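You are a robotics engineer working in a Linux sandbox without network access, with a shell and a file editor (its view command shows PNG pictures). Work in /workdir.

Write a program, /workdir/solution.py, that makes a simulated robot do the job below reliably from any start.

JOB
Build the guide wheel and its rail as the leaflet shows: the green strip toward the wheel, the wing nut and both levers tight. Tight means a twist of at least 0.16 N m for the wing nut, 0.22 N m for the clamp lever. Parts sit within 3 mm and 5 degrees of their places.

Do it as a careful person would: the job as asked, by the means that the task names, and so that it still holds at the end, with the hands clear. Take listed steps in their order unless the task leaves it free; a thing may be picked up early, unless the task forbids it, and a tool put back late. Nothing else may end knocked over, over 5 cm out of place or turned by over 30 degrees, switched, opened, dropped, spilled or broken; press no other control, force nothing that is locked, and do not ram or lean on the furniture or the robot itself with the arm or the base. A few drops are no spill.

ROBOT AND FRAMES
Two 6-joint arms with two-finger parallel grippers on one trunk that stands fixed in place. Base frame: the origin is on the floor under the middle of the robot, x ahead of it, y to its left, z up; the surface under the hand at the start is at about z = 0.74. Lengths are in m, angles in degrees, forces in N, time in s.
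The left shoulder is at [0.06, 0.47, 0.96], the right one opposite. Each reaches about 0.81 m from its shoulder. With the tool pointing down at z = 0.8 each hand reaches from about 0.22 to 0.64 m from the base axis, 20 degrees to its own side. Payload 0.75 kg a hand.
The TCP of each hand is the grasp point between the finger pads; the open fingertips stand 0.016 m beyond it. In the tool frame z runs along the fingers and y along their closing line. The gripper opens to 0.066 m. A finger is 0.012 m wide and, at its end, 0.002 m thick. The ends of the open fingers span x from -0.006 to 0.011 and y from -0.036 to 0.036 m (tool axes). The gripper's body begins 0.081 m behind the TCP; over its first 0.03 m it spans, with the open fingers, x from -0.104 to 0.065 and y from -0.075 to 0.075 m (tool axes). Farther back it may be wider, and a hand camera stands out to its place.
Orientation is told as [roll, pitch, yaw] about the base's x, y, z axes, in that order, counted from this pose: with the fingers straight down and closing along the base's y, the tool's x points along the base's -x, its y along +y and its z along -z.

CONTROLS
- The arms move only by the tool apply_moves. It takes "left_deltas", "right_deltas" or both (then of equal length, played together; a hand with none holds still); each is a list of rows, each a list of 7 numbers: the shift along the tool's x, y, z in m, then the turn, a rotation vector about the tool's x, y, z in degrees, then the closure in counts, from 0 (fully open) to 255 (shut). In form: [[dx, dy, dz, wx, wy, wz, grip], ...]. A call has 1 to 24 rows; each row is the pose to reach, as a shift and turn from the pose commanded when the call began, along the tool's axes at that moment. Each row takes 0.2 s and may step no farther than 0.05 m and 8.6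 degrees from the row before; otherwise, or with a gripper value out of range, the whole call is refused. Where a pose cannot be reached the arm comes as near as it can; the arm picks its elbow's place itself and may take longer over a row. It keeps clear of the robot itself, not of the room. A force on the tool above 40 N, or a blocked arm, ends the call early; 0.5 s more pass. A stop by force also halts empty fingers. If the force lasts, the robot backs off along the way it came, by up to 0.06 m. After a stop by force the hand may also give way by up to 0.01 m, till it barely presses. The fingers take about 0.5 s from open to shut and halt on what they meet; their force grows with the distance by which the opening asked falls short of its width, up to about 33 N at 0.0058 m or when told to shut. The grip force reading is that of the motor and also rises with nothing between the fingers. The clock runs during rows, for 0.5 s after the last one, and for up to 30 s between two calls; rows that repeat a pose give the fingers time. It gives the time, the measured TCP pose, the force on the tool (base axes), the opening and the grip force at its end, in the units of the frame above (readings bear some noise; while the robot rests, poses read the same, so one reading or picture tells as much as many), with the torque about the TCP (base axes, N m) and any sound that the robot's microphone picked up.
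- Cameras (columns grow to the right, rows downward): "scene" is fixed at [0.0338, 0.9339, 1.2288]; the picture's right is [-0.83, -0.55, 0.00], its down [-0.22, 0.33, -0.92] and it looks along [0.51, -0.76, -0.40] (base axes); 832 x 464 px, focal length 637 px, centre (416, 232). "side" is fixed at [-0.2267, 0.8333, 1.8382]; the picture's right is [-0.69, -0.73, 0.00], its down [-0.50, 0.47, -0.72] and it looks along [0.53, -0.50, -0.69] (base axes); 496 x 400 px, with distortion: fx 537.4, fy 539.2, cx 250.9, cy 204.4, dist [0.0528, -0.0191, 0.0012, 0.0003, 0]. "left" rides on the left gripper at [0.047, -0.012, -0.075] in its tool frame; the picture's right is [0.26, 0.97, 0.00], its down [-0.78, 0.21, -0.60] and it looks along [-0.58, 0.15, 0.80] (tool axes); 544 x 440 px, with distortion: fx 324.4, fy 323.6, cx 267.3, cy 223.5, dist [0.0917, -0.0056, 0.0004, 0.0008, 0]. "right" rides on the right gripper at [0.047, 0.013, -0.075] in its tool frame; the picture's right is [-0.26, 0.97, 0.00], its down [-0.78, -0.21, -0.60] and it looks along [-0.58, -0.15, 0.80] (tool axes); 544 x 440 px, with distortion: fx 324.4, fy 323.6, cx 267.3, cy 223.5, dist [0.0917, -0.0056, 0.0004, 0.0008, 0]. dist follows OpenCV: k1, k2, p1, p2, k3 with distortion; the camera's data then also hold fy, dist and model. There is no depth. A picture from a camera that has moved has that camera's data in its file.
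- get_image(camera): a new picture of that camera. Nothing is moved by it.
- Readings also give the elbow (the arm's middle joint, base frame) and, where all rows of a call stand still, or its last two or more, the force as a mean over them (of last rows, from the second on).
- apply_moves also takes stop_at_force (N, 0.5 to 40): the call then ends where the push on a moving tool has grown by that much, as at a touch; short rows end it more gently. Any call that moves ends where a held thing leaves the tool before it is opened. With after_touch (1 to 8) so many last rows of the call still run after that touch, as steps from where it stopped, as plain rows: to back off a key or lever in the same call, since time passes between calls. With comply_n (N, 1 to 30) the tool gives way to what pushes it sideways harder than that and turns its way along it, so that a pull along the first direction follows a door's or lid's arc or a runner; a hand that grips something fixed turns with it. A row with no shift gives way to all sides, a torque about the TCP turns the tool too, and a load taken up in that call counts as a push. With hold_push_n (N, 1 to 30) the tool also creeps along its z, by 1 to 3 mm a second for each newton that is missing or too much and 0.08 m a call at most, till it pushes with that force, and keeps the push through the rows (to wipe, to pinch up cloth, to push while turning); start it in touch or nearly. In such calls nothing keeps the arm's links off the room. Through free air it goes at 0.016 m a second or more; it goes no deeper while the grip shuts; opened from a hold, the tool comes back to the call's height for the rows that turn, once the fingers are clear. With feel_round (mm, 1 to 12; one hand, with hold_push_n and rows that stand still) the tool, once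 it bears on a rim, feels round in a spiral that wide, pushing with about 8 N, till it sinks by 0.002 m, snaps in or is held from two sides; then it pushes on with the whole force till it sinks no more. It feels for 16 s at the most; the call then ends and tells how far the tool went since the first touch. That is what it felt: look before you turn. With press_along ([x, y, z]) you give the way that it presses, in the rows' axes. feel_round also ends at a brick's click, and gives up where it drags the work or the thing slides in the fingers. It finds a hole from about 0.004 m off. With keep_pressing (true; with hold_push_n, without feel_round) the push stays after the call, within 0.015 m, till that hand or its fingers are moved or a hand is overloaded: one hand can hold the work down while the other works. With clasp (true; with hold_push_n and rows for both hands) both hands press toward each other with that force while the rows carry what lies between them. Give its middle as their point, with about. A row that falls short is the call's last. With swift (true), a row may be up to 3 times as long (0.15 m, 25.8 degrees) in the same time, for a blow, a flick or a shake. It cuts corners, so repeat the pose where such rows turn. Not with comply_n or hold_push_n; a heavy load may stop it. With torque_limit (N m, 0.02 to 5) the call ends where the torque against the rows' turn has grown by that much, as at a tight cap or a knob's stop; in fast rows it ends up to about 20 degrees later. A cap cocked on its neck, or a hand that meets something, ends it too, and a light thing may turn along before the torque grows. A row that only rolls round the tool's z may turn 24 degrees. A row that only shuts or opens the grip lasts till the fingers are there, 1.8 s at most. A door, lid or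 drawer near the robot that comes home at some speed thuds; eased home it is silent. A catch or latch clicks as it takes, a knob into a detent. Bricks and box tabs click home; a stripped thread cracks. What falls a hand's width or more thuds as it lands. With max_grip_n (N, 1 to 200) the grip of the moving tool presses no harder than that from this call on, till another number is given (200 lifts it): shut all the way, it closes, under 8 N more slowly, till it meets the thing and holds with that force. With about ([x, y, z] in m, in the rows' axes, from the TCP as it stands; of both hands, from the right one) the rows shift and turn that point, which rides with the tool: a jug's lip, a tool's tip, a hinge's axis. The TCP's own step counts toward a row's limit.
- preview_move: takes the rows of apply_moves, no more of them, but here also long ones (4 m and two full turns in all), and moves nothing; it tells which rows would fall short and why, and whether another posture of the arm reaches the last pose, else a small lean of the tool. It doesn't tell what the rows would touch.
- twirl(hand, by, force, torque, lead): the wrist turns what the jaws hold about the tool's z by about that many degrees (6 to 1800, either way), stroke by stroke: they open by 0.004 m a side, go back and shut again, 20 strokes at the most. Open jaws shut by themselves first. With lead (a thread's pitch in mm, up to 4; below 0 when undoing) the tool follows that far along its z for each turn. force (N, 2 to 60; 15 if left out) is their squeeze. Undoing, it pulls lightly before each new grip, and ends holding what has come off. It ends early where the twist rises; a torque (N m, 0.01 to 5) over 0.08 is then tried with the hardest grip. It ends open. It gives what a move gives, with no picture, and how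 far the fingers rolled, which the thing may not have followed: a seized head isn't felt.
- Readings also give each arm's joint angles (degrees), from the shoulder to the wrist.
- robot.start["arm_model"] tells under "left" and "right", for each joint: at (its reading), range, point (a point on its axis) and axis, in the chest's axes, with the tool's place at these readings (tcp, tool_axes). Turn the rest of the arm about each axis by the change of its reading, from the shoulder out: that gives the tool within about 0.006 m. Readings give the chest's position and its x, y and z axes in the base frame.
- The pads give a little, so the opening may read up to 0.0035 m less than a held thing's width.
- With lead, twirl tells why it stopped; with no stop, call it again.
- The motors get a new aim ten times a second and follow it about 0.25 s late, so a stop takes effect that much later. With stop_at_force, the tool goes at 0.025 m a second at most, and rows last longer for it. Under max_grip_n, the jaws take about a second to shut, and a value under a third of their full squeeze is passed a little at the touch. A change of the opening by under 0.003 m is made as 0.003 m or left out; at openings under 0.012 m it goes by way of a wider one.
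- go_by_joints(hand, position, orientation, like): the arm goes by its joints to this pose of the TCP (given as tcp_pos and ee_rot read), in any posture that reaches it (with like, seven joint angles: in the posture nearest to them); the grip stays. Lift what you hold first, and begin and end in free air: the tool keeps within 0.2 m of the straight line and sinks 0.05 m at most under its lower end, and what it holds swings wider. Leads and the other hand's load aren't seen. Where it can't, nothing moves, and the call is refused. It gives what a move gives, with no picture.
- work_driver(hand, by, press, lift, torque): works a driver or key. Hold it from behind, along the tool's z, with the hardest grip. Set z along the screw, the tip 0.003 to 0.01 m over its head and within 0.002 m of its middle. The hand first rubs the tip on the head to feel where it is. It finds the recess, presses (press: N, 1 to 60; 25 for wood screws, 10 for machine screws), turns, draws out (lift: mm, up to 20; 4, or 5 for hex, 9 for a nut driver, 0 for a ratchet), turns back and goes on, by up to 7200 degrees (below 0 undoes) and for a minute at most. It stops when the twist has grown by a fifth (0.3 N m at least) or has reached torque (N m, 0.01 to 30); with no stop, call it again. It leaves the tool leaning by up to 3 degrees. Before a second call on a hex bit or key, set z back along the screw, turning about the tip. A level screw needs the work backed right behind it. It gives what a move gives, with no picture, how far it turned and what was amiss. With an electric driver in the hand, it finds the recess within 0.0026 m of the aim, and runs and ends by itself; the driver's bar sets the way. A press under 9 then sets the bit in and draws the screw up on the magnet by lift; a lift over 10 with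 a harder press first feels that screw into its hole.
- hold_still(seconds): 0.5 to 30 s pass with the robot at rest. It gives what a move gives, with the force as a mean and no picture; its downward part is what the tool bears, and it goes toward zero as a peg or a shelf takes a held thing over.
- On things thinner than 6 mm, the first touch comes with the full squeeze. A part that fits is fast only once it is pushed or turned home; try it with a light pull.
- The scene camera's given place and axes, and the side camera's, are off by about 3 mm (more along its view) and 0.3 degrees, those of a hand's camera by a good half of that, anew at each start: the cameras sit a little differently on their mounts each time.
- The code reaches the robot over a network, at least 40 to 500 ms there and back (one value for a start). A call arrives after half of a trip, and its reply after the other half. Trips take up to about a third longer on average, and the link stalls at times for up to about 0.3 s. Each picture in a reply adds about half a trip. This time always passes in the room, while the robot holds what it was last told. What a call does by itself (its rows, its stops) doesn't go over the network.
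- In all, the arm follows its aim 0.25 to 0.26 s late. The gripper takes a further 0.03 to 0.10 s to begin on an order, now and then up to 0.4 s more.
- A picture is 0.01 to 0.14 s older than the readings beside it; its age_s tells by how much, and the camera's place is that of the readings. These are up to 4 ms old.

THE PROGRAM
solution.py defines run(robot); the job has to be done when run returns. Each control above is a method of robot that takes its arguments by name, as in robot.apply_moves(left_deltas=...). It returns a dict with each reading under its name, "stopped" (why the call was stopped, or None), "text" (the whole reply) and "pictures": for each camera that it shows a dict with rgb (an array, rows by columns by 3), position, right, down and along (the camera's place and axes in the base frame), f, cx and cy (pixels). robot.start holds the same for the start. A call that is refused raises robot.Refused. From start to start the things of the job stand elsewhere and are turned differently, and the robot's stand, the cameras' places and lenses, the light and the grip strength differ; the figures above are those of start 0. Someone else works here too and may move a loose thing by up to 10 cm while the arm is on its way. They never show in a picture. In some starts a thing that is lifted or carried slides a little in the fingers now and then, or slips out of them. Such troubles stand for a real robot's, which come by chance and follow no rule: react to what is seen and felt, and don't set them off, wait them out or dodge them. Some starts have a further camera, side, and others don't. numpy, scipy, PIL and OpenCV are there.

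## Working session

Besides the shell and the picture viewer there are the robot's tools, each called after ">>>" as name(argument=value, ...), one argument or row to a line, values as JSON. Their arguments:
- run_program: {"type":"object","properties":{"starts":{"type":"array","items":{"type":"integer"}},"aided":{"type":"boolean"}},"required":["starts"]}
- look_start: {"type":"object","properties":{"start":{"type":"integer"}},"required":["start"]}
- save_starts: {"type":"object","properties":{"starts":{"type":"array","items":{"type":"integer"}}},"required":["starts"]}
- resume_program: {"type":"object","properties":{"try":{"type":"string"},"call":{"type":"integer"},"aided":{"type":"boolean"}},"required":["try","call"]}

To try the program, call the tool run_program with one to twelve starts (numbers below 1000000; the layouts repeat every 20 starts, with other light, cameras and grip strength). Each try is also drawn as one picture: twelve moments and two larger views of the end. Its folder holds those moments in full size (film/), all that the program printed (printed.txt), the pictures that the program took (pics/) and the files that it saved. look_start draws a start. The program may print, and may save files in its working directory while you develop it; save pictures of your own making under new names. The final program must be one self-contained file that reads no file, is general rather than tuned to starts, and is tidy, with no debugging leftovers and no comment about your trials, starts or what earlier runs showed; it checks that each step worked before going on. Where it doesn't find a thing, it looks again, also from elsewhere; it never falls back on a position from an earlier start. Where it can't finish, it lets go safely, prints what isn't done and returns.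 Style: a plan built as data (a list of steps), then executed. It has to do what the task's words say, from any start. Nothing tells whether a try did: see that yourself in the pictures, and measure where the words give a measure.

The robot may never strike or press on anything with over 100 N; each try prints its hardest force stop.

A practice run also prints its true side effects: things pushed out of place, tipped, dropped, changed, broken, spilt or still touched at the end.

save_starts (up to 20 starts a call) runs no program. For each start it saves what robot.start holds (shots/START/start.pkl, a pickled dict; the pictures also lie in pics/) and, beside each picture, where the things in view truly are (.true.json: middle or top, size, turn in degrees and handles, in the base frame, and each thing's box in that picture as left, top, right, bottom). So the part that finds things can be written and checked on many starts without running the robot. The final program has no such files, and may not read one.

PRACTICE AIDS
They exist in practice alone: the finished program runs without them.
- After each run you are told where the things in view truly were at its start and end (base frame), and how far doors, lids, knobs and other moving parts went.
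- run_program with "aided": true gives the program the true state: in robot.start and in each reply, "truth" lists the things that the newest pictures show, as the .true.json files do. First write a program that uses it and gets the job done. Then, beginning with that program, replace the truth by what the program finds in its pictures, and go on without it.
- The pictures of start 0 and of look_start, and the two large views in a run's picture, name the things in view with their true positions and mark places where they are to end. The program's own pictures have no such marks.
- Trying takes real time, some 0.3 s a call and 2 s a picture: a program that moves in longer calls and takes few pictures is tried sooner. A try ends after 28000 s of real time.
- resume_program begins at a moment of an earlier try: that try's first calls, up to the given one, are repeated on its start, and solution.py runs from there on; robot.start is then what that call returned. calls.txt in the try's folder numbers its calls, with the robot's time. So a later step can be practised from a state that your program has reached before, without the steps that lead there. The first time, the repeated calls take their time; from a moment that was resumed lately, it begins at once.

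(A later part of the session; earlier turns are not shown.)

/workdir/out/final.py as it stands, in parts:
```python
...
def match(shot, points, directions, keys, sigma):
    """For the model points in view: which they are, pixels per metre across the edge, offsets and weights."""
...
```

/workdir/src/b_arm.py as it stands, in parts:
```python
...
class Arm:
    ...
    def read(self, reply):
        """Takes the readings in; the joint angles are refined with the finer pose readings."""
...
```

>>> run_program(
  starts=[1015,1018,1003,1005,1007,1010,1011,1013,1014,1000,1008,1019],
)

```text
start 1015: the program ran to its end; ended at 2117 s after 1788 calls; force stops 6, the hardest at 47 N; side effects: none; picture: runs/060_start1015/film.png
truly, at the start (base frame, m): bronze bush middle [0.373, -0.23, 0.747], turned 175.0 degrees; wheel disc middle [0.424, 0.345, 0.765], turned -90.0 degrees; wheel tyre middle [0.611, 0.269, 0.758], turned 44.0 degrees; wheel hub middle [0.537, 0.534, 0.759], turned 80.0 degrees; ball bearing middle [0.585, -0.259, 0.748], turned -52.0 degrees; black spacer middle [0.682, 0.412, 0.746], turned -147.0 degrees; guide rail middle [0.466, -0.16, 0.748], turned -6.0 degrees; post sleeve middle [0.37, 0.05, 0.761], turned 17.0 degrees; post sleeve middle [0.453, -0.42, 0.761], turned 161.0 degrees; wing nut middle [0.463, 0.203, 0.752], turned 179.0 degrees; clamp lever middle [0.629, -0.053, 0.757], turned 156.0 degrees; clamp lever middle [0.541, -0.381, 0.752], turned 70.0 degrees
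truly, at the end (base frame, m): bronze bush middle [0.48, 0.04, 0.771], turned 95.0 degrees; wheel disc middle [0.48, 0.04, 0.803], turned -161.0 degrees; wheel tyre middle [0.48, 0.039, 0.799], turned 18.0 degrees; wheel hub middle [0.48, 0.039, 0.816], turned 8.0 degrees; ball bearing middle [0.48, 0.04, 0.836], turned -25.0 degrees; black spacer middle [0.48, 0.04, 0.85], turned 174.0 degrees; guide rail middle [0.581, 0.04, 0.8], turned -90.0 degrees; post sleeve middle [0.585, 0.155, 0.771], turned 16.0 degrees; post sleeve middle [0.585, -0.075, 0.771], turned 134.0 degrees; wing nut middle [0.48, 0.04, 0.869], turned -50.0 degrees; clamp lever middle [0.572, -0.056, 0.829], turned 124.0 degrees; clamp lever middle [0.608, 0.152, 0.829], turned -8.0 degrees
put the tyre on the axle: the tyre is not where it was
The guide wheel and its rail are built.

start 1018: the program ran to its end; ended at 2273 s after 1758 calls; force stops 9, the hardest at 40 N; side effects: none; picture: runs/060_start1018/film.png
truly, at the start (base frame, m): bronze bush middle [0.538, -0.263, 0.747], turned -148.0 degrees; wheel disc middle [0.441, 0.321, 0.765], turned -83.0 degrees; wheel tyre middle [0.625, 0.254, 0.758], turned -28.0 degrees; wheel hub middle [0.634, 0.414, 0.759], turned -75.0 degrees; ball bearing middle [0.343, -0.144, 0.748], turned 99.0 degrees; black spacer middle [0.58, 0.517, 0.746], turned 156.0 degrees; guide rail middle [0.606, -0.341, 0.748], turned 177.0 degrees; post sleeve middle [0.352, -0.076, 0.761], turned 110.0 degrees; post sleeve middle [0.693, -0.226, 0.761], turned -9.0 degrees; wing nut middle [0.423, 0.454, 0.752], turned -74.0 degrees; clamp lever middle [0.63, -0.09, 0.757], turned 162.0 degrees; clamp lever middle [0.379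, -0.265, 0.752], turned 98.0 degrees
truly, at the end (base frame, m): bronze bush middle [0.48, -0.01, 0.771], turned -86.0 degrees; wheel disc middle [0.48, -0.01, 0.803], turned 155.0 degrees; wheel tyre middle [0.48, -0.011, 0.799], turned -79.0 degrees; wheel hub middle [0.48, -0.011, 0.816], turned -124.0 degrees; ball bearing middle [0.48, -0.01, 0.836], turned 119.0 degrees; black spacer middle [0.48, -0.01, 0.85], turned 86.0 degrees; guide rail middle [0.581, -0.009, 0.8], turned -90.0 degrees; post sleeve middle [0.585, 0.105, 0.771], turned 140.0 degrees; post sleeve middle [0.585, -0.125, 0.771], turned 1.0 degrees; wing nut middle [0.48, -0.01, 0.869], turned -40.0 degrees; clamp lever middle [0.584, -0.102, 0.829], turned 91.0 degrees; clamp lever middle [0.608, 0.103, 0.829], turned -4.0 degrees
The guide wheel and its rail are built.

start 1003: the program ran to its end; ended at 2123 s after 1524 calls; force stops 8, the hardest at 50 N; side effects: none; picture: runs/060_start1003/film.png
truly, at the start (base frame, m): bronze bush middle [0.424, -0.431, 0.747], turned -119.0 degrees; wheel disc middle [0.386, 0.396, 0.765], turned -142.0 degrees; wheel tyre middle [0.515, 0.199, 0.758], turned -84.0 degrees; wheel hub middle [0.37, 0.136, 0.759], turned 86.0 degrees; ball bearing middle [0.609, -0.485, 0.748], turned -104.0 degrees; black spacer middle [0.723, 0.282, 0.746], turned -68.0 degrees; guide rail middle [0.397, -0.136, 0.748], turned -92.0 degrees; post sleeve middle [0.34, 0.009, 0.761], turned 96.0 degrees; post sleeve middle [0.335, -0.314, 0.761], turned -66.0 degrees; wing nut middle [0.594, 0.45, 0.752], turned 103.0 degrees; clamp lever middle [0.52, -0.259, 0.752], turned -166.0 degrees; clamp lever middle [0.51, -0.392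, 0.752], turned -60.0 degrees
truly, at the end (base frame, m): bronze bush middle [0.48, -0.06, 0.771], turned -167.0 degrees; wheel disc middle [0.48, -0.06, 0.803], turned 69.0 degrees; wheel tyre middle [0.481, -0.06, 0.799], turned -165.0 degrees; wheel hub middle [0.48, -0.06, 0.816], turned 67.0 degrees; ball bearing middle [0.48, -0.06, 0.836], turned -40.0 degrees; black spacer middle [0.48, -0.06, 0.85], turned -97.0 degrees; guide rail middle [0.581, -0.06, 0.8], turned -90.0 degrees; post sleeve middle [0.585, 0.055, 0.771], turned 96.0 degrees; post sleeve middle [0.585, -0.176, 0.771], turned -164.0 degrees; wing nut middle [0.48, -0.06, 0.869], turned 106.0 degrees; clamp lever middle [0.604, 0.068, 0.829], turned 36.0 degrees; clamp lever middle [0.571, -0.156, 0.829], turned 126.0 degrees
The guide wheel and its rail are built.

start 1005: the program ran to its end; ended at 2382 s after 1801 calls; force stops 7, the hardest at 40 N; side effects: none; picture: runs/060_start1005/film.png
truly, at the start (base frame, m): bronze bush middle [0.519, -0.39, 0.747], turned -105.0 degrees; wheel disc middle [0.414, 0.239, 0.765], turned -85.0 degrees; wheel tyre middle [0.642, 0.237, 0.758], turned -97.0 degrees; wheel hub middle [0.671, 0.408, 0.759], turned -42.0 degrees; ball bearing middle [0.504, -0.472, 0.748], turned 16.0 degrees; black spacer middle [0.559, 0.399, 0.746], turned -85.0 degrees; guide rail middle [0.5, -0.218, 0.748], turned -169.0 degrees; post sleeve middle [0.699, -0.131, 0.761], turned -153.0 degrees; post sleeve middle [0.441, -0.304, 0.761], turned 91.0 degrees; wing nut middle [0.52, 0.522, 0.752], turned 171.0 degrees; clamp lever middle [0.726, -0.434, 0.752], turned -112.0 degrees; clamp lever middle [0.396, -0.47, 0.752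], turned -66.0 degrees
truly, at the end (base frame, m): bronze bush middle [0.48, -0.01, 0.771], turned -145.0 degrees; wheel disc middle [0.48, -0.01, 0.803], turned 177.0 degrees; wheel tyre middle [0.481, -0.01, 0.799], turned -137.0 degrees; wheel hub middle [0.481, -0.011, 0.816], turned -91.0 degrees; ball bearing middle [0.48, -0.01, 0.836], turned 32.0 degrees; black spacer middle [0.48, -0.01, 0.85], turned -100.0 degrees; guide rail middle [0.581, -0.011, 0.8], turned -90.0 degrees; post sleeve middle [0.585, -0.125, 0.771], turned -92.0 degrees; post sleeve middle [0.585, 0.105, 0.771], turned 126.0 degrees; wing nut middle [0.48, -0.01, 0.869], turned 170.0 degrees; clamp lever middle [0.567, -0.111, 0.829], turned 142.0 degrees; clamp lever middle [0.608, 0.104, 0.829], turned -4.0 degrees
put the bearing on the axle: the bearing is not where it was
The guide wheel and its rail are built.

start 1007: the program ran to its end; ended at 1769 s after 1458 calls; force stops 4, the hardest at 40 N; side effects: none; picture: runs/060_start1007/film.png
truly, at the start (base frame, m): bronze bush middle [0.381, -0.218, 0.747], turned 5.0 degrees; wheel disc middle [0.315, 0.326, 0.765], turned -169.0 degrees; wheel tyre middle [0.606, 0.286, 0.758], turned 139.0 degrees; wheel hub middle [0.659, 0.468, 0.759], turned -6.0 degrees; ball bearing middle [0.498, -0.258, 0.748], turned 42.0 degrees; black spacer middle [0.343, 0.153, 0.746], turned -105.0 degrees; guide rail middle [0.482, -0.163, 0.748], turned 2.0 degrees; post sleeve middle [0.601, 0.119, 0.761], turned 140.0 degrees; post sleeve middle [0.292, -0.126, 0.761], turned 33.0 degrees; wing nut middle [0.549, 0.484, 0.752], turned -52.0 degrees; clamp lever middle [0.422, -0.451, 0.752], turned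 96.0 degrees; clamp lever middle [0.578, -0.471, 0.752], turned 128.0 degrees
truly, at the end (base frame, m): bronze bush middle [0.43, 0.04, 0.771], turned 114.0 degrees; wheel disc middle [0.43, 0.04, 0.803], turned -96.0 degrees; wheel tyre middle [0.43, 0.04, 0.799], turned 113.0 degrees; wheel hub middle [0.431, 0.04, 0.816], turned -56.0 degrees; ball bearing middle [0.43, 0.04, 0.836], turned 93.0 degrees; black spacer middle [0.43, 0.04, 0.85], turned -70.0 degrees; guide rail middle [0.531, 0.041, 0.8], turned -90.0 degrees; post sleeve middle [0.536, 0.155, 0.771], turned 121.0 degrees; post sleeve middle [0.535, -0.075, 0.771], turned -19.0 degrees; wing nut middle [0.43, 0.04, 0.869], turned -51.0 degrees; clamp lever middle [0.557, 0.149, 0.829], turned -16.0 degrees; clamp lever middle [0.518, -0.059, 0.829], turned 136.0 degrees
The guide wheel and its rail are built.

start 1010: the program ran to its end; ended at 2180 s after 1627 calls; force stops 4, the hardest at 40 N; side effects: none; picture: runs/060_start1010/film.png
truly, at the start (base frame, m): bronze bush middle [0.488, -0.375, 0.747], turned -129.0 degrees; wheel disc middle [0.471, 0.297, 0.765], turned 114.0 degrees; wheel tyre middle [0.391, 0.063, 0.758], turned -62.0 degrees; wheel hub middle [0.639, 0.384, 0.759], turned 4.0 degrees; ball bearing middle [0.351, -0.398, 0.748], turned 122.0 degrees; black spacer middle [0.633, 0.208, 0.746], turned -86.0 degrees; guide rail middle [0.508, -0.203, 0.748], turned 9.0 degrees; post sleeve middle [0.429, -0.419, 0.761], turned -7.0 degrees; post sleeve middle [0.763, -0.338, 0.761], turned -140.0 degrees; wing nut middle [0.319, 0.365, 0.752], turned 144.0 degrees; clamp lever middle [0.481, -0.545, 0.752], turned -66.0 degrees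; clamp lever middle [0.599, -0.436, 0.752], turned 174.0 degrees
truly, at the end (base frame, m): bronze bush middle [0.48, -0.01, 0.771], turned 155.0 degrees; wheel disc middle [0.48, -0.01, 0.803], turned 166.0 degrees; wheel tyre middle [0.481, -0.009, 0.799], turned -117.0 degrees; wheel hub middle [0.48, -0.009, 0.816], turned -36.0 degrees; ball bearing middle [0.48, -0.01, 0.836], turned 82.0 degrees; black spacer middle [0.48, -0.01, 0.85], turned -118.0 degrees; guide rail middle [0.581, -0.01, 0.8], turned -90.0 degrees; post sleeve middle [0.585, 0.105, 0.771], turned -6.0 degrees; post sleeve middle [0.586, -0.125, 0.771], turned -52.0 degrees; wing nut middle [0.48, -0.01, 0.869], turned -26.0 degrees; clamp lever middle [0.569, -0.108, 0.829], turned 134.0 degrees; clamp lever middle [0.608, 0.104, 0.829], turned -3.0 degrees
The guide wheel and its rail are built.

start 1011: the program ran to its end; ended at 2117 s after 1520 calls; force stops 6, the hardest at 40 N; side effects: none; picture: runs/060_start1011/film.png
truly, at the start (base frame, m): bronze bush middle [0.28, -0.088, 0.747], turned -114.0 degrees; wheel disc middle [0.392, 0.218, 0.765], turned -71.0 degrees; wheel tyre middle [0.63, 0.223, 0.758], turned -73.0 degrees; wheel hub middle [0.694, 0.371, 0.759], turned 81.0 degrees; ball bearing middle [0.46, -0.378, 0.748], turned 73.0 degrees; black spacer middle [0.51, 0.468, 0.746], turned 172.0 degrees; guide rail middle [0.359, -0.232, 0.748], turned 87.0 degrees; post sleeve middle [0.537, -0.44, 0.761], turned -55.0 degrees; post sleeve middle [0.271, -0.269, 0.761], turned 64.0 degrees; wing nut middle [0.372, 0.404, 0.752], turned 146.0 degrees; clamp lever middle [0.558, -0.304, 0.752], turned 46.0 degrees; clamp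 lever middle [0.595, -0.536, 0.752], turned -88.0 degrees
truly, at the end (base frame, m): bronze bush middle [0.43, -0.06, 0.771], turned -63.0 degrees; wheel disc middle [0.43, -0.06, 0.803], turned -179.0 degrees; wheel tyre middle [0.43, -0.06, 0.799], turned -124.0 degrees; wheel hub middle [0.43, -0.06, 0.816], turned 41.0 degrees; ball bearing middle [0.43, -0.059, 0.836], turned 155.0 degrees; black spacer middle [0.43, -0.06, 0.85], turned 83.0 degrees; guide rail middle [0.53, -0.06, 0.8], turned -90.0 degrees; post sleeve middle [0.535, 0.056, 0.771], turned 73.0 degrees; post sleeve middle [0.535, -0.174, 0.771], turned -56.0 degrees; wing nut middle [0.43, -0.06, 0.869], turned -20.0 degrees; clamp lever middle [0.515, -0.163, 0.829], turned 149.0 degrees; clamp lever middle [0.536, 0.078, 0.829], turned 88.0 degrees
start the left lever: go_by_joints was refused: it found no way there; nothing moved
The guide wheel and its rail are built.

start 1013: the program ran to its end; ended at 2299 s after 1662 calls; force stops 3, the hardest at 40 N; side effects: none; picture: runs/060_start1013/film.png
truly, at the start (base frame, m): bronze bush middle [0.313, -0.375, 0.747], turned 117.0 degrees; wheel disc middle [0.324, 0.256, 0.765], turned 44.0 degrees; wheel tyre middle [0.526, 0.23, 0.758], turned 26.0 degrees; wheel hub middle [0.618, 0.476, 0.759], turned -140.0 degrees; ball bearing middle [0.434, -0.354, 0.748], turned 39.0 degrees; black spacer middle [0.371, 0.487, 0.746], turned 62.0 degrees; guide rail middle [0.421, -0.23, 0.748], turned -10.0 degrees; post sleeve middle [0.302, -0.479, 0.761], turned 57.0 degrees; post sleeve middle [0.518, -0.368, 0.761], turned -37.0 degrees; wing nut middle [0.732, 0.277, 0.752], turned 132.0 degrees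; clamp lever middle [0.629, -0.264, 0.752], turned -77.0 degrees; clamp lever middle [0.364, -0.128, 0.752], turned -46.0 degrees
truly, at the end (base frame, m): bronze bush middle [0.43, -0.01, 0.771], turned -104.0 degrees; wheel disc middle [0.43, -0.01, 0.803], turned 115.0 degrees; wheel tyre middle [0.431, -0.01, 0.799], turned 58.0 degrees; wheel hub middle [0.431, -0.01, 0.816], turned 170.0 degrees; ball bearing middle [0.43, -0.01, 0.836], turned 122.0 degrees; black spacer middle [0.43, -0.01, 0.85], turned 87.0 degrees; guide rail middle [0.531, -0.009, 0.8], turned -90.0 degrees; post sleeve middle [0.535, -0.125, 0.771], turned -163.0 degrees; post sleeve middle [0.535, 0.105, 0.771], turned 12.0 degrees; wing nut middle [0.43, -0.01, 0.869], turned 100.0 degrees; clamp lever middle [0.515, -0.114, 0.829], turned 152.0 degrees; clamp lever middle [0.557, 0.099, 0.829], turned -15.0 degrees
put the hub on the axle: stopped in row 4 (left hand): the held thing left the tool; the commanded pose is now the measured one
put the rail on the studs: stopped in row 4 (right hand): the held thing left the tool; the commanded pose is now the measured one
The guide wheel and its rail are built.

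start 1014: the program ran to its end; ended at 2028 s after 1620 calls; force stops 2, the hardest at 40 N; side effects: none; picture: runs/060_start1014/film.png
truly, at the start (base frame, m): bronze bush middle [0.543, -0.394, 0.747], turned -44.0 degrees; wheel disc middle [0.401, 0.339, 0.765], turned -75.0 degrees; wheel tyre middle [0.619, 0.405, 0.758], turned -158.0 degrees; wheel hub middle [0.619, 0.561, 0.759], turned 16.0 degrees; ball bearing middle [0.683, -0.179, 0.748], turned -138.0 degrees; black spacer middle [0.517, 0.59, 0.746], turned 123.0 degrees; guide rail middle [0.362, -0.311, 0.748], turned -79.0 degrees; post sleeve middle [0.526, -0.257, 0.761], turned -8.0 degrees; post sleeve middle [0.513, -0.185, 0.761], turned 71.0 degrees; wing nut middle [0.457, 0.513, 0.752], turned 69.0 degrees; clamp lever middle [0.348, -0.034, 0.752], turned 101.0 degrees; clamp lever middle [0.668, -0.33, 0.752], turned 101.0 degrees
truly, at the end (base frame, m): bronze bush middle [0.48, 0.09, 0.771], turned -112.0 degrees; wheel disc middle [0.48, 0.09, 0.803], turned -134.0 degrees; wheel tyre middle [0.48, 0.09, 0.799], turned 164.0 degrees; wheel hub middle [0.48, 0.089, 0.816], turned -34.0 degrees; ball bearing middle [0.48, 0.09, 0.836], turned -114.0 degrees; black spacer middle [0.48, 0.09, 0.85], turned 37.0 degrees; guide rail middle [0.581, 0.091, 0.8], turned -90.0 degrees; post sleeve middle [0.584, -0.025, 0.771], turned -96.0 degrees; post sleeve middle [0.586, 0.205, 0.771], turned 93.0 degrees; wing nut middle [0.48, 0.09, 0.869], turned -10.0 degrees; clamp lever middle [0.608, 0.203, 0.829], turned -5.0 degrees; clamp lever middle [0.571, -0.006, 0.829], turned 126.0 degrees
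put a sleeve on the right stud: the sleeve is not where it was
The guide wheel and its rail are built.

start 1000: the program ran to its end; ended at 1953 s after 1577 calls; force stops 6, the hardest at 40 N; side effects: none; picture: runs/060_start1000/film.png
truly, at the start (base frame, m): bronze bush middle [0.598, -0.293, 0.747], turned 45.0 degrees; wheel disc middle [0.427, 0.284, 0.765], turned -8.0 degrees; wheel tyre middle [0.697, 0.314, 0.758], turned 126.0 degrees; wheel hub middle [0.612, 0.506, 0.759], turned -145.0 degrees; ball bearing middle [0.457, -0.197, 0.748], turned 131.0 degrees; black spacer middle [0.392, 0.447, 0.746], turned 92.0 degrees; guide rail middle [0.414, -0.01, 0.748], turned -72.0 degrees; post sleeve middle [0.727, -0.249, 0.761], turned 106.0 degrees; post sleeve middle [0.608, -0.159, 0.761], turned -164.0 degrees; wing nut middle [0.474, 0.481, 0.752], turned 76.0 degrees; clamp lever middle [0.533, -0.444, 0.752], turned 165.0 degrees; clamp lever middle [0.693, -0.415, 0.752], turned -139.0 degrees
truly, at the end (base frame, m): bronze bush middle [0.53, 0.041, 0.771], turned 95.0 degrees; wheel disc middle [0.53, 0.04, 0.803], turned 32.0 degrees; wheel tyre middle [0.53, 0.04, 0.799], turned 106.0 degrees; wheel hub middle [0.53, 0.04, 0.816], turned -167.0 degrees; ball bearing middle [0.53, 0.04, 0.836], turned -118.0 degrees; black spacer middle [0.53, 0.04, 0.85], turned 152.0 degrees; guide rail middle [0.631, 0.04, 0.8], turned -90.0 degrees; post sleeve middle [0.635, -0.074, 0.771], turned 113.0 degrees; post sleeve middle [0.636, 0.155, 0.771], turned -166.0 degrees; wing nut middle [0.53, 0.04, 0.869], turned -11.0 degrees; clamp lever middle [0.646, 0.175, 0.829], turned 60.0 degrees; clamp lever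 middle [0.64, -0.052, 0.829], turned 77.0 degrees
put the rail on the studs: stopped in row 4 (right hand): the held thing left the tool; the commanded pose is now the measured one
The guide wheel and its rail are built.

start 1008: the program ran to its end; ended at 2617 s after 2115 calls; force stops 5, the hardest at 40 N; side effects: none; picture: runs/060_start1008/film.png
truly, at the start (base frame, m): bronze bush middle [0.371, -0.316, 0.747], turned 131.0 degrees; wheel disc middle [0.514, 0.172, 0.765], turned -91.0 degrees; wheel tyre middle [0.701, 0.26, 0.758], turned 41.0 degrees; wheel hub middle [0.532, 0.4, 0.759], turned -24.0 degrees; ball bearing middle [0.367, -0.404, 0.748], turned 31.0 degrees; black spacer middle [0.41, 0.005, 0.746], turned -166.0 degrees; guide rail middle [0.565, -0.344, 0.748], turned -6.0 degrees; post sleeve middle [0.406, -0.542, 0.761], turned -64.0 degrees; post sleeve middle [0.621, -0.437, 0.761], turned -30.0 degrees; wing nut middle [0.416, 0.311, 0.752], turned 1.0 degrees; clamp lever middle [0.691, -0.261, 0.752], turned 113.0 degrees; clamp lever middle [0.598, -0.573, 0.752], turned 94.0 degrees
truly, at the end (base frame, m): bronze bush middle [0.53, -0.11, 0.771], turned -118.0 degrees; wheel disc middle [0.53, -0.11, 0.803], turned 175.0 degrees; wheel tyre middle [0.53, -0.11, 0.799], turned 40.0 degrees; wheel hub middle [0.53, -0.11, 0.816], turned -103.0 degrees; ball bearing middle [0.53, -0.11, 0.836], turned 163.0 degrees; black spacer middle [0.53, -0.11, 0.85], turned -176.0 degrees; guide rail middle [0.631, -0.11, 0.8], turned -90.0 degrees; post sleeve middle [0.635, -0.225, 0.771], turned 58.0 degrees; post sleeve middle [0.635, 0.005, 0.771], turned -26.0 degrees; wing nut middle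 [0.53, -0.11, 0.869], turned -110.0 degrees; clamp lever middle [0.624, -0.205, 0.829], turned 120.0 degrees; clamp lever middle [0.657, 0.012, 0.829], turned 18.0 degrees
start the wing nut on the axle: the nut is not where it was
The guide wheel and its rail are built.

start 1019: the program ran to its end; ended at 2430 s after 1666 calls; force stops 8, the hardest at 40 N; side effects: none; picture: runs/060_start1019/film.png
truly, at the start (base frame, m): bronze bush middle [0.364, -0.505, 0.747], turned 17.0 degrees; wheel disc middle [0.476, 0.223, 0.765], turned -80.0 degrees; wheel tyre middle [0.649, 0.167, 0.758], turned -89.0 degrees; wheel hub middle [0.731, 0.308, 0.759], turned 82.0 degrees; ball bearing middle [0.395, -0.341, 0.748], turned 61.0 degrees; black spacer middle [0.444, -0.044, 0.746], turned -99.0 degrees; guide rail middle [0.559, -0.251, 0.748], turned 4.0 degrees; post sleeve middle [0.524, -0.344, 0.761], turned -4.0 degrees; post sleeve middle [0.517, -0.428, 0.761], turned -64.0 degrees; wing nut middle [0.451, 0.349, 0.752], turned 3.0 degrees; clamp lever middle [0.626, -0.338, 0.752], turned 97.0 degrees; clamp lever middle [0.777, -0.326, 0.752], turned -76.0 degrees
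truly, at the end (base frame, m): bronze bush middle [0.53, -0.06, 0.771], turned -32.0 degrees; wheel disc middle [0.53, -0.06, 0.803], turned -1.0 degrees; wheel tyre middle [0.531, -0.06, 0.799], turned -78.0 degrees; wheel hub middle [0.53, -0.06, 0.816], turned 56.0 degrees; ball bearing middle [0.53, -0.06, 0.836], turned 31.0 degrees; black spacer middle [0.53, -0.06, 0.85], turned -112.0 degrees; guide rail middle [0.631, -0.06, 0.8], turned -90.0 degrees; post sleeve middle [0.635, 0.055, 0.771], turned -4.0 degrees; post sleeve middle [0.635, -0.175, 0.771], turned -75.0 degrees; wing nut middle [0.53, -0.06, 0.869], turned 129.0 degrees; clamp lever middle [0.658, 0.057, 0.829], turned 4.0 degrees; clamp lever middle [0.622, -0.156, 0.829], turned 125.0 degrees
make way for the wheel: the spacer is not where it was
The guide wheel and its rail are built.
```

View /workdir/runs/060_start1013/film.png

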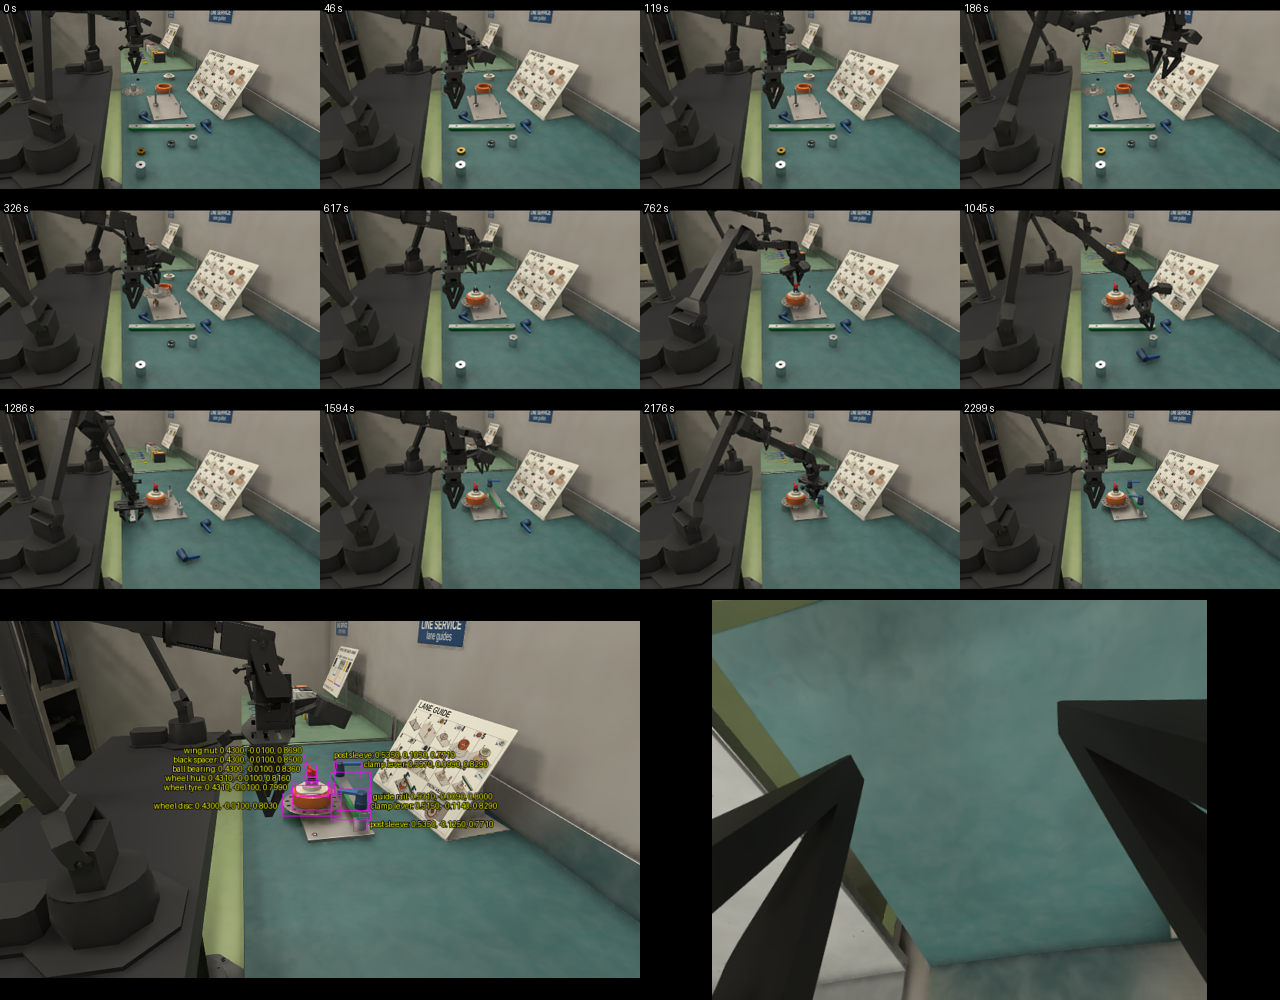

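```bash
cd /workdir; head -5 runs/060_start1011/calls.txt | cut -c1-220; grep -n -i "refus" -B6 -A3 runs/060_start1011/calls.txt | cut -c1-260; ls runs/060_start1011; du -sh runs; df -h /workdir | tail -1
```

```text
1 3.2 s go_by_joints
2 4.6 s go_by_joints
3 5.6 s go_by_joints
4 6.7 s go_by_joints
5 7.7 s go_by_joints
calls.txt
film
film.png
pics
printed.txt
solution.py
13G	runs
/dev/vda        252G   16G   66G  19% /
```

```bash
cd /workdir && grep -h TROUBLE runs/04[5-9]_*/log.txt runs/05*/log.txt | sed 's/TROUBLE n[0-9]* //; s/ < .*//; s/at [0-9]* N/at N/; s/in row [0-9]* //' | cut -c1-130 | sort | uniq -c | sort -rn | head -50; grep -B4 "TROUBLE.*refused" runs/0[45]*/log.txt | cut -c1-220 | head -30
```

```text
     10 put a sleeve on the right stud no sleeve is found
      8 start the right lever the lever has slid too far in the fingers
      7 make way for the rail the lever is not where it was
      6 start the right lever there is no way to move the lever
      6 put the disc on the axle stopped (right hand): the force on the tool passed its limit at N (the readings are from after the stop);
      6 put the bush on the axle no bush is found
      6 calibrate the arms on the base plate the left hand has not seen enough of the base plate
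      5 start the left lever the fingers do not get round the lever
      5 put the hub on the axle there is no way to move the hub
      4 put the spacer on the axle the spacer is not seen on its post
      4 make way for the rail the fingers do not get round the lever
      3 put the rail on the studs the rail does not lie on its sleeves
      3 put the rail on the studs stopped (right hand): the held thing left the tool; the commanded pose is now the measured one
      3 put the bearing on the axle the bearing is not where it was
      2 tighten the wing nut stopped (left hand): the force on the tool passed its limit at N (the readings are from after the stop); the 
      2 tighten the left lever the left arm cannot reach a pose
      2 tighten the left lever a lever does not get tight on its seat
      2 start the right lever stopped (right hand): the held thing left the tool; the commanded pose is now the measured one
      2 start the right lever no lever is found
      2 put the tyre on the axle the tyre is not where it was
      2 put the rail on the studs stopped (left hand): the held thing left the tool; the commanded pose is now the measured one
      2 put the hub on the axle the hub is not where it was
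      2 put the disc on the axle the disc is not where it was
      2 put the bush on the axle the bush is not where it was
      2 make way for the rail the right arm cannot reach a pose
      2 make way for the rail stopped (right hand): the force on the tool passed its limit at N (the readings are from after the stop); th
      1 start the wing nut on the axle the nut is not where it was
      1 start the wing nut on the axle stopped (left hand): the held thing left the tool; the commanded pose is now the measured one
      1 start the right lever the lever is not seen on its post
      1 start the left lever the lever is not where it was
      1 start the left lever the lever is not seen well in the fingers
      1 start the left lever the lever has slid too far in the fingers
      1 start the left lever the hand has no room with the part as it is held
      1 start the left lever something has been moved
      1 start the left lever go_by_joints was refused: it found no way there; nothing moved
      1 start the left lever a part does not go onto its post
      1 put the tyre on the axle the tyre has slipped out
      1 put the tyre on the axle the tyre does not sit on its seat
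      1 put the tyre on the axle stopped (left hand): the held thing left the tool; the commanded pose is now the measured one
      1 put the spacer on the axle the spacer is not where it was
      1 put the rail on the studs the rail is not where it was
      1 put the hub on the axle stopped (left hand): the held thing left the tool; the commanded pose is now the measured one
      1 put the disc on the axle the disc has slipped out
      1 put the disc on the axle stopped (left hand): the held thing left the tool; the commanded pose is now the measured one
      1 put the bush on the axle stopped (right hand): the held thing left the tool; the commanded pose is now the measured one
      1 put the bearing on the axle stopped (right hand): the held thing left the tool; the commanded pose is now the measured one
      1 put a sleeve on the right stud stopped (right hand): the held thing left the tool; the commanded pose is now the measured one
      1 put a sleeve on the left stud stopped (right hand): the held thing left the tool; the commanded pose is now the measured one
      1 put a sleeve on the left stud stopped (left hand): the held thing left the tool; the commanded pose is now the measured one
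      1 make way for the rail the lever is not seen well in the fingers
runs/042_start15/log.txt-go release r n916 [ 60.  46. -27.   3.  61. -30.] [0.34 0.03 0.85] |F| 20 
runs/042_start15/log.txt-jaws       r n917 t1150 tcp [337.8  29.3 833.5] err [-1.4  0.1 -1.5] [-0.2  0.3  0.1] F [1.4, 2.0, -0.6] T [0.06, -0.05, -0.01] w 0.0658 
runs/042_start15/log.txt-   see 74 s134 lying rail 0.80/316 [ 0.1  0.1 -0. ] [-0.4  0.2  0.5] sd [0.1  0.69 0.41] at [345.5  39.  740.7] yaw 90
runs/042_start15/log.txt-go travel l n920 [-20.  -2.  31. -14.  58.  37.] [0.35 0.32 0.93] |F| 9 
runs/042_start15/log.txt:TROUBLE n921 put the rail on the studs go_by_joints was refused: it found no way there; nothing moved < call:210 call:19 order:111 go:121 travel:61
--
runs/042_start5/log.txt-go release r n900 [ 58.  45. -13.   4.  48. -36.] [0.34 0.   0.8 ] |F| 6 
runs/042_start5/log.txt-go release r n901 [ 57.  38. -11.   3.  54. -36.] [ 0.34 -0.01  0.85] |F| 17 
runs/042_start5/log.txt-jaws       r n902 t1095 tcp [335.9 -16.7 832.6] err [ 0.4 -0.6 -0.8] [-0.2  0.   0.2] F [7.2, 12.3, -4.6] T [0.15, -0.13, -0.03] w 0.0656 
runs/042_start5/log.txt-   see 70 s146 lying rail 0.85/321 [0.  0.1 0.2] [-1.2 -0.3  0.1] sd [0.09 0.7  0.38] at [340.3  -6.7 740.1] yaw 90
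runs/042_start5/log.txt:TROUBLE n905 put the rail on the studs go_by_joints was refused: it found no way there; nothing moved < call:210 call:19 order:111 go:121 travel:61
--
runs/051_start201/log.txt-   see 98 s158 hold lever 0.72/91 [0.5 0.5 0.7] [-0.   0.1  0.1] sd [0.2  0.09 0.32] at [ 681.4 -351.   783.2] yaw -26
runs/051_start201/log.txt-go travel r n1240 [ -2.  66. -51.  39.  74. 109.] [ 0.68 -0.37  0.82] |F| 14 
runs/051_start201/log.txt-go travel r n1241 [ -2.  53. -51.  39.  74. 109.] [ 0.69 -0.37  0.97] |F| 6 
runs/051_start201/log.txt-go travel r n1242 [ -2.  52. -50.  40.  74. 108.] [ 0.69 -0.37  0.94] |F| 3 
runs/051_start201/log.txt:TROUBLE n1243 start the left lever go_by_joints was refused: it found no way there; nothing moved < call:243 call:19 order:122 leg:134 climb:147
```

```bash
cd /workdir && cat src/d_calibration.py; sed -n 1,96p src/i_survey.py
```

```text
from c_vision import *  # DEV


# ---------------------------------------------------------------- calibration on the base plate

BENCH = 0.74
# The middle of the area that both arms reach.
WORK_AREA = np.array([0.42, 0, BENCH])
# The plate's frame stands on the bench under the axle, with x toward the studs.
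PLATE = [Prism(rectangle(-34.5, 134.3, -149.4, 149.4), 0, 10, {"rim crease": RED}, bevel=1.5)]


class FingerEdges:
    """The edges of both open fingers, in the tool's frame."""

    def edges(self, *_):
        """The same rows as a prism gives; they do not depend on the view."""
        found = []
        for side in (1, -1):
            a, b, inner, c, outer = (FINGER + [0, JAW / 2, 0]) * [1, side, 1]
            for start, end, count in ((a, b, 6), (b, inner, 20), ((c + outer) / 2, c, 12)):
                points = start + np.outer((np.arange(count) + 0.5) / count, end - start)
                found.append(np.c_[points, np.tile([*side * unit(end - start), *DARK], (count, 1))])
        return np.vstack(found)


# Bounds on red over green, blue over green and green, each taken relative to the bench.
COLOURS = {"orange": [(2.05, 0, 0), (9, 0.75, 9)], "red": [(2.05, 0.8, 0), (99, 1.5, 9)],
           "bronze": [(1.15, 0, 0), (2.05, 0.78, 9)], "blue": [(0, 1.17, 0), (1.6, 9, 9)],
           "green": [(0, 0, 0), (0.93, 0.9, 9)], "pale": [(1.2, 0.82, 0.95), (1.7, 1.14, 9)],
           "grey": [(1.14, 0.82, 0), (1.7, 1.14, 9)], "black": [(1.14, 0.82, 0), (1.7, 1.14, 0.85)]}
BENCH_COLOUR = [(0.8, 0.85, 0), (1.13, 1.2, 9)]


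def traits(colour, seen):
    """Red over green, blue over green and green, relative to the bench in the same picture."""
    red, green, blue = (samples := colour[seen][::16]).T
    bench = samples[(red < 0.9 * green) & (blue > 0.8 * green) & (blue < 1.3 * green)]
    red, green, blue = cv2.split(colour / np.median(bench, 0) + 1e-3) if len(bench) > 20 else np.zeros((3, *seen.shape)) + np.nan
    return cv2.merge([red / green, blue / green, green])


def within(values, bounds):
    return cv2.inRange(values, *np.array(bounds, float)) > 0


def pale_patch(shot, inside, around, near, radius):
    """Merit and rough pose of a pale rectangle with bench round it; both are given as x0, x1, y0, y1 in mm."""
    xs, ys = np.arange(0.1, 1.1, 0.004), np.arange(-0.6, 0.6, 0.004)
    grid = np.dstack([*np.meshgrid(xs, ys, indexing="ij"), np.full((len(xs), len(ys)), BENCH + 10 * MM)])
    colour, seen = shot.colours(shot.project(grid))
    values = traits(colour, seen)
    pale = within(values, COLOURS["grey"]) & ~within(values, COLOURS["black"])
    evidence = ((1.0 * pale - within(values, BENCH_COLOUR)) * seen).astype(np.float32)
    cells = np.stack([*np.mgrid[-66:67, -66:67], np.zeros((133, 133))], -1) * 4
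    best = (-np.inf, np.eye(4))
    for yaw in np.arange(-30, 31, 3) * DEG:
        x, y, _ = np.moveaxis(cells @ rz(yaw), -1, 0)
        core, whole = [(x > x0) & (x < x1) & (y > y0) & (y < y1) for x0, x1, y0, y1 in (inside, around)]
        weights = (core / core.sum() - (whole & ~core) / (whole & ~core).sum()) / 2
        merit = cv2.filter2D(evidence, -1, weights.astype(np.float32), borderType=cv2.BORDER_CONSTANT)
        merit *= np.hypot(xs[:, None] - near[0], ys - near[1]) < radius
        i, j = np.unravel_index(merit.argmax(), merit.shape)
        if merit[i, j] > best[0]:
            best = merit[i, j], pose([xs[i], ys[j], BENCH], rz(yaw))
    return best


def plate_guess(shot, near=WORK_AREA, radius=0.22):
    return pale_patch(shot, (-35, 135, -150, 150), (-59, 159, -174, 174), near, radius)


def leaflet_guess(shot, plate):
    """Merit and pose of the middle of the leaflet's lower edge."""
    return pale_patch(shot, (0, 20, -210, 210), (-24, 20, -250, 250), put(plate, [0.27, 0, 0]), 0.18)


class Calibration:
    """Estimates the errors of both arms and the plate's pose together, from all sightings."""

    def __init__(self, arms, plate):
        self.arms, self.first_guess = arms, plate
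        size = len(UNKNOWN)
        self.slots = {side: slice(i * size, (i + 1) * size) for i, side in enumerate(HANDS)}
        self.prior = np.r_[UNKNOWN, UNKNOWN, 10 * DEG, 0.05, 0.05, 0.01]
        self.values = np.zeros(len(self.prior))
        self.covariance = np.diag(self.prior ** 2)
        self.sightings = []

    @property
    def plate(self):
        return twisted(self.first_guess, np.r_[0, 0, self.values[-4:]])

    def view(self, arm, q):
        """The camera's pose, the thing that it is checked on, and how their mismatch varies with the unknowns."""
        J = np.zeros((6, len(self.values)))
        if q is None:
            J[:, self.slots[arm.side]][:, 10:] = carried(-arm.mount[:3, 3])
            return arm.mount, np.eye(4), J, spread(0.05, 0.15)
        camera, by_errors, by_joints = arm.camera_at(q)
        across = carried(self.plate[:3, 3] - camera[:3, 3])
        J[:, self.slots[arm.side]], J[2:, -4:] = across @ by_errors, -np.eye(4)
        scatter = by_joints @ by_joints.T * (0.03 * DEG) ** 2 + spread(0.03, 0.1)
        return camera, self.plate, J, across @ scatter @ across.T

    def doubt(self, arm, q):
        """Covariance of the plate's pose as the camera would see it."""
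        _, _, J, scatter = self.view(arm, q)
        return J @ self.covariance @ J.T + scatter

    def add(self, arm, q, camera, fit):
        """Takes in a sighting of the plate at joint readings q, or of the fingers if q is None."""
        noise = np.linalg.inv(fit.information + np.linalg.inv(spread(20, 100)))
        self.sightings.append((arm, q, inv(camera) @ fit.pose, noise))
        for turn in range(5):
            H, b = np.diag(self.prior ** -2), -self.values / self.prior ** 2
            for arm, q, relative, noise in self.sightings:
                camera, thing, J, scatter = self.view(arm, q)
                miss, weight = twist_to(thing, camera @ relative), np.linalg.inv(noise + scatter)
                if turn > 1:
                    weight /= 1 + miss @ weight @ miss / 20
                H, b = H + J.T @ weight @ J, b - J.T @ weight @ miss
            self.covariance = np.linalg.inv(H)
            self.values = self.values + self.covariance @ b
            for side, slot in self.slots.items():
                self.arms[side].errors = self.values[slot]

    def check_fingers(self, arm, picture):
        shot = Shot(picture, arm.mount)
        fit = Fit(shot, [FingerEdges()], np.eye(4), self.doubt(arm, None), 12)
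        if fit.score > 0.5:
            self.add(arm, None, shot.camera, fit)
        return fit

    def check_plate(self, arm, shot, others=()):
        doubt = self.doubt(arm, arm.q)
        fit = Fit(shot, PLATE, self.plate, doubt, np.clip(1500 * np.sqrt(np.trace(doubt[3:, 3:])), 3, 16), others)
        if fit.score < 0.7:
            again = Fit(shot, PLATE, self.plate, doubt, 12, others, plate_guess(shot, self.plate[:3, 3], 0.1)[1])
            fit = again if again.support > fit.support else fit
        if fit.score > 0.65 and fit.count > 40:
            self.add(arm, arm.q.copy(), shot.camera, fit)
        return fit
from h_cell import *  # DEV


# ---------------------------------------------------------------- finding the parts

SIGHT_LINE = unit([-0.36, 0, 0.93])
HIGH = BENCH + 0.195
# Views of the plate: distance, and the hand's lean, turn and roll.
PLATE_VIEWS = [(0.38, 10, 0, 0), (0.34, 25, 55, 0), (0.34, 25, -55, 0), (0.33, 30, 0, 70), (0.33, 30, 0, -70),
               (0.34, 40, 0, 0), (0.3, 35, 30, -30), (0.3, 35, -30, 30)]
PATCHES = [(-0.2, 0.06), (-0.2, 0.22), (-0.2, 0.38), (-0.2, 0.52), (-0.06, 0.46), (-0.06, 0.3), (-0.06, 0.13),
           (0.12, 0.08), (0.12, 0.23), (0.12, 0.38), (0.12, 0.53)]
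CELL = 3 * MM
FARTHEST = np.array([0.83, 0.7])

# How the parts look from above as they usually lie: the colours of their prisms, the height (mm) to look at, their turns.
Look = namedtuple("Look", "colours height turns", defaults=[[0]])
WHOLE = slice(None)
LOOKS = {"tyre": Look({"orange": WHOLE}, 32), "disc": Look({"pale": WHOLE}, 4),
         "rail": Look({"pale": slice(1), "green": slice(1, 2)}, 16, range(0, 360, 3)), "hub": Look({"pale": WHOLE}, 26),
         "lever": Look({"blue": WHOLE}, 18, range(0, 360, 10)), "nut": Look({"red": WHOLE}, 16, range(0, 180, 15)),
         "bush": Look({"bronze": WHOLE}, 14), "sleeve": Look({"pale": WHOLE}, 42), "bearing": Look({"grey": WHOLE}, 16),
         "spacer": Look({"black": WHOLE}, 11)}
PLAIN, SURE, FAIR, LIKELY = 0.5, 0.37, 0.28, 0.15


def tumbled(thing, rest):
    """How a part looks that lies in an unusual way."""
    colours = {"grey" if colour == "pale" else colour: prisms for colour, prisms in LOOKS[thing.kind].colours.items()}
    turns = range(0, 180 if thing.kind in REVERSIBLE else 360, 10)
    return Look(colours, put(thing.resting(rest), thing.centre)[2] / MM, turns)


def chart(shots, grid, colours, known):
    """How far pictures agree on one of the colours at level points, where known solids do not account for it."""
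    total, weights = np.zeros(grid.shape[:2], np.float32), np.full(grid.shape[:2], 1e-3, np.float32)
    coarse = cv2.resize(grid, (grid.shape[1] // 3, grid.shape[0] // 3))
    for shot in shots:
        taken = shot.hidden.copy()
        for shape, T in known:
            for prism in shape:
                cv2.fillConvexPoly(taken, cv2.convexHull(shot.project(put(T, prism.hull)).round().astype(np.int32)), 1)
        taken = cv2.dilate(taken, np.ones((5, 5), np.uint8))
        pixels = cv2.resize(shot.project(coarse).astype(np.float32), grid.shape[1::-1])
        colour, seen = shot.colours(pixels)
        values = traits(colour, seen)
        shown = np.any([within(values, COLOURS[name]) for name in colours], 0)
        free = (cv2.remap(taken, pixels, None, cv2.INTER_NEAREST, borderValue=1) == 0) & np.isfinite(values[..., 2])
        weight = unit(shot.camera[:3, 3] - grid[free])[:, 2] ** 6
        total[free] += weight * shown[free]
        weights[free] += weight
    return total / weights


def stencil(shape, T):
    """Weights that compare the inside of a shape's outline, seen from above, with a band round it."""
    size = int(max(np.abs(put(T, prism.hull)[:, :2]).max() for prism in shape) / CELL) + 5
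    points = np.mgrid[-size:size + 1, -size:size + 1, -1:0].reshape(3, -1).T * CELL
    inside = np.any([prism.hides(put(inv(T), points), put(inv(T), 10 * UP)) for prism in shape], 0)
    inside = inside.reshape(2 * size + 1, -1).astype(np.float32)
    band = cv2.dilate(inside, cv2.getStructuringElement(cv2.MORPH_ELLIPSE, (7, 7))) - inside
    return inside / inside.sum() - band / band.sum()


class Surveyor(Cell):
    """Calibrates the arms on the plate, and keeps track of the parts on the bench."""

    def face(self, arm, target, distance, lean, turn=0, roll=0, lowest=HIGH):
        """Turns the camera to a point, with the hand leaning more than asked where reach or room call for that."""
        skin, solids, options = hand_skin(arm.side, JAW), Solids(self.room.contents()), []
        for more in range(0, 61, 5):
            R = leaning(bearing(arm, target) + turn * DEG, (lean + more) * DEG) @ rz(roll * DEG)
            T = pose(target - R @ (arm.mount[:3, 3] * [1, 0, 1] + distance * SIGHT_LINE), R)
            T = raised(T, max(lowest - T[2, 3], 0))
            options.append((follow(arm, [T]) + more / 3, T))
        T = cheapest(options, lambda T: 0 if self.room.clearance(skin, T, solids, PASSING) >= PASSING else np.inf)[1]
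        if T is not None:
            self.call_up(arm, T)
        return T is not None

    def views(self, arm, targets, *view):
        return [self.look(arm) for target in targets if self.face(arm, target, *view)]

    def calibrate(self):
        for arm in self.arms.values():
            self.calibration.check_fingers(arm, self.rig.robot.start["pictures"][arm.side])
        for arm, view in itertools.product(self.arms.values(), PLATE_VIEWS):
            for shot in self.views(arm, [put(self.room.plate, [0.05, 0, 0])], *view):
                self.calibration.check_plate(arm, shot)
                self.room.plate = self.calibration.plate
        for arm in self.arms.values():
            if sum(by is arm and q is not None for by, q, _, _ in self.calibration.sightings) < 5:
                for shot in self.views(arm, [WORK_AREA], 0.42, 0):
                    self.begin(plate_guess(shot)[1])
                raise Trouble(f"the {arm.side} hand has not seen enough of the base plate")
```

```bash
cd /workdir && python3 - <<'EOF'
import glob,re
n=0
for f in sorted(glob.glob('runs/0[345]*_start*/log.txt')):
    L=open(f).read().split('\n'); n+=1
    for i,l in enumerate(L):
        if l.startswith('TROUBLE') and ('left the tool' in l or 'slipped out' in l):
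            prev=[x for x in L[max(i-6,0):i] if ' part ' in x]
            step=re.match(r'TROUBLE n\d+ (.*?) (stopped|the \w+ has slipped)',l).group(1)
            who=re.findall(r'(\w+):\d+',l)
            finds=[x.strip() for x in L[i:i+60] if x.strip().startswith('find')][:1]
            print(f.split('/')[1],step[:28],'|',prev[-1].split()[0] if prev else '',re.sub(' +',' ',prev[-1].split(' part ')[1]) if prev else '','|',re.sub(' +',' ',finds[0]) if finds else '')
print(n)
EOF
```

```text
042_start7 put the hub on the axle | lift [654.4 473. 28.7] | find bearing 0.74*0.66 [ 433. -225. 740.] yaw 1
042_start7 tighten the wing nut |   | 
042_start7 put the rail on the studs | lift [ 483.7 -151.4 27. ] | 
042_start9 put the bush on the axle | lift [ 394.9 -362. 27.7] | find bush 0.85*0.74 [ 396. -359. 739.] yaw -0
042_start9 put the bush on the axle | lift [ 393.5 -359.9 26. ] | find bush 0.83*0.72 [ 393. -361. 739.] yaw 0
045_start30 put the hub on the axle | lift [638.4 390.8 31.9] | find hub 0.86*0.85 [644. 394. 739.] yaw -0
045_start31 start the wing nut on the ax | start_thread [428.3 -56.8 144.8] | 
045_start33 put a sleeve on the left stu | carry [ 488.7 -315.4 51.1] | find sleeve 0.52*0.14 [ 498. -302. 739.] yaw 0
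045_start34 put the disc on the axle | lift [407.9 337.7 35. ] | find disc 0.83*0.82 [405. 337. 740.] yaw 0
045_start34 put the rail on the studs | take_rail [348.5 94.5 33.3] | find rail 0.88*0.93 [349. 93. 740.] yaw 90
045_start35 put the rail on the studs | take_rail [343.9 39.4 26.2] | find rail 0.88*0.93 [345. 38. 740.] yaw 90
045_start37 put the tyre on the axle | carry [592.5 482. 37.6] | find tyre 0.68*0.82 [597. 507. 737.] yaw 0
047_start46 put the bush on the axle | carry [ 497.2 -261.6 45.4] | find bush 0.86*0.74 [ 510. -313. 740.] yaw -0 tilt 0
047_start52 put the bearing on the axle | carry [ 413.6 -155.8 72.8] | find bearing 0.63*0.77 [ 386. -240. 741.] yaw -0 tilt 0
047_start56 put a sleeve on the right st | carry [ 363.1 -471.6 31.4] | find sleeve 0.83*0.69 [ 343. -501. 740.] yaw -0 tilt 0
051_start200 put the rail on the studs | take_rail [390.8 45.8 33.9] | find rail 0.70*0.72 [392. 44. 741.] yaw 91 tilt 0
051_start201 put the tyre on the axle | carry [540.4 -9.4 160.2] | find tyre 0.40*0.91 [769. 258. 741.] yaw 0 tilt 0
051_start201 put the rail on the studs | fit_rail [404.7 -8.8 73.2] | find rail 0.73*0.91 [406. -9. 741.] yaw 90 tilt 0
051_start208 put a sleeve on the left stu | lift [421.2 12.5 26. ] | find sleeve 0.92*0.68 [424. 13. 739.] yaw -0 tilt 0
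051_start210 put the rail on the studs | take_rail [341.9 -3.5 30.6] | find rail 0.73*0.79 [343. -8. 739.] yaw 90 tilt 0
051_start210 start the right lever | lift [ 489.9 -509.9 45.9] | find lever 0.84*0.74 [ 489. -505. 756.] yaw -59 tilt 94
051_start213 put the disc on the axle | lift [324.5 255.4 32.9] | find disc 0.85*0.79 [324. 256. 739.] yaw -0 tilt 0
058_start308 start the right lever | lift [ 509.6 -432.8 44.4] | find lever 0.86*0.63 [ 513. -437. 757.] yaw 176 tilt 95
93
```

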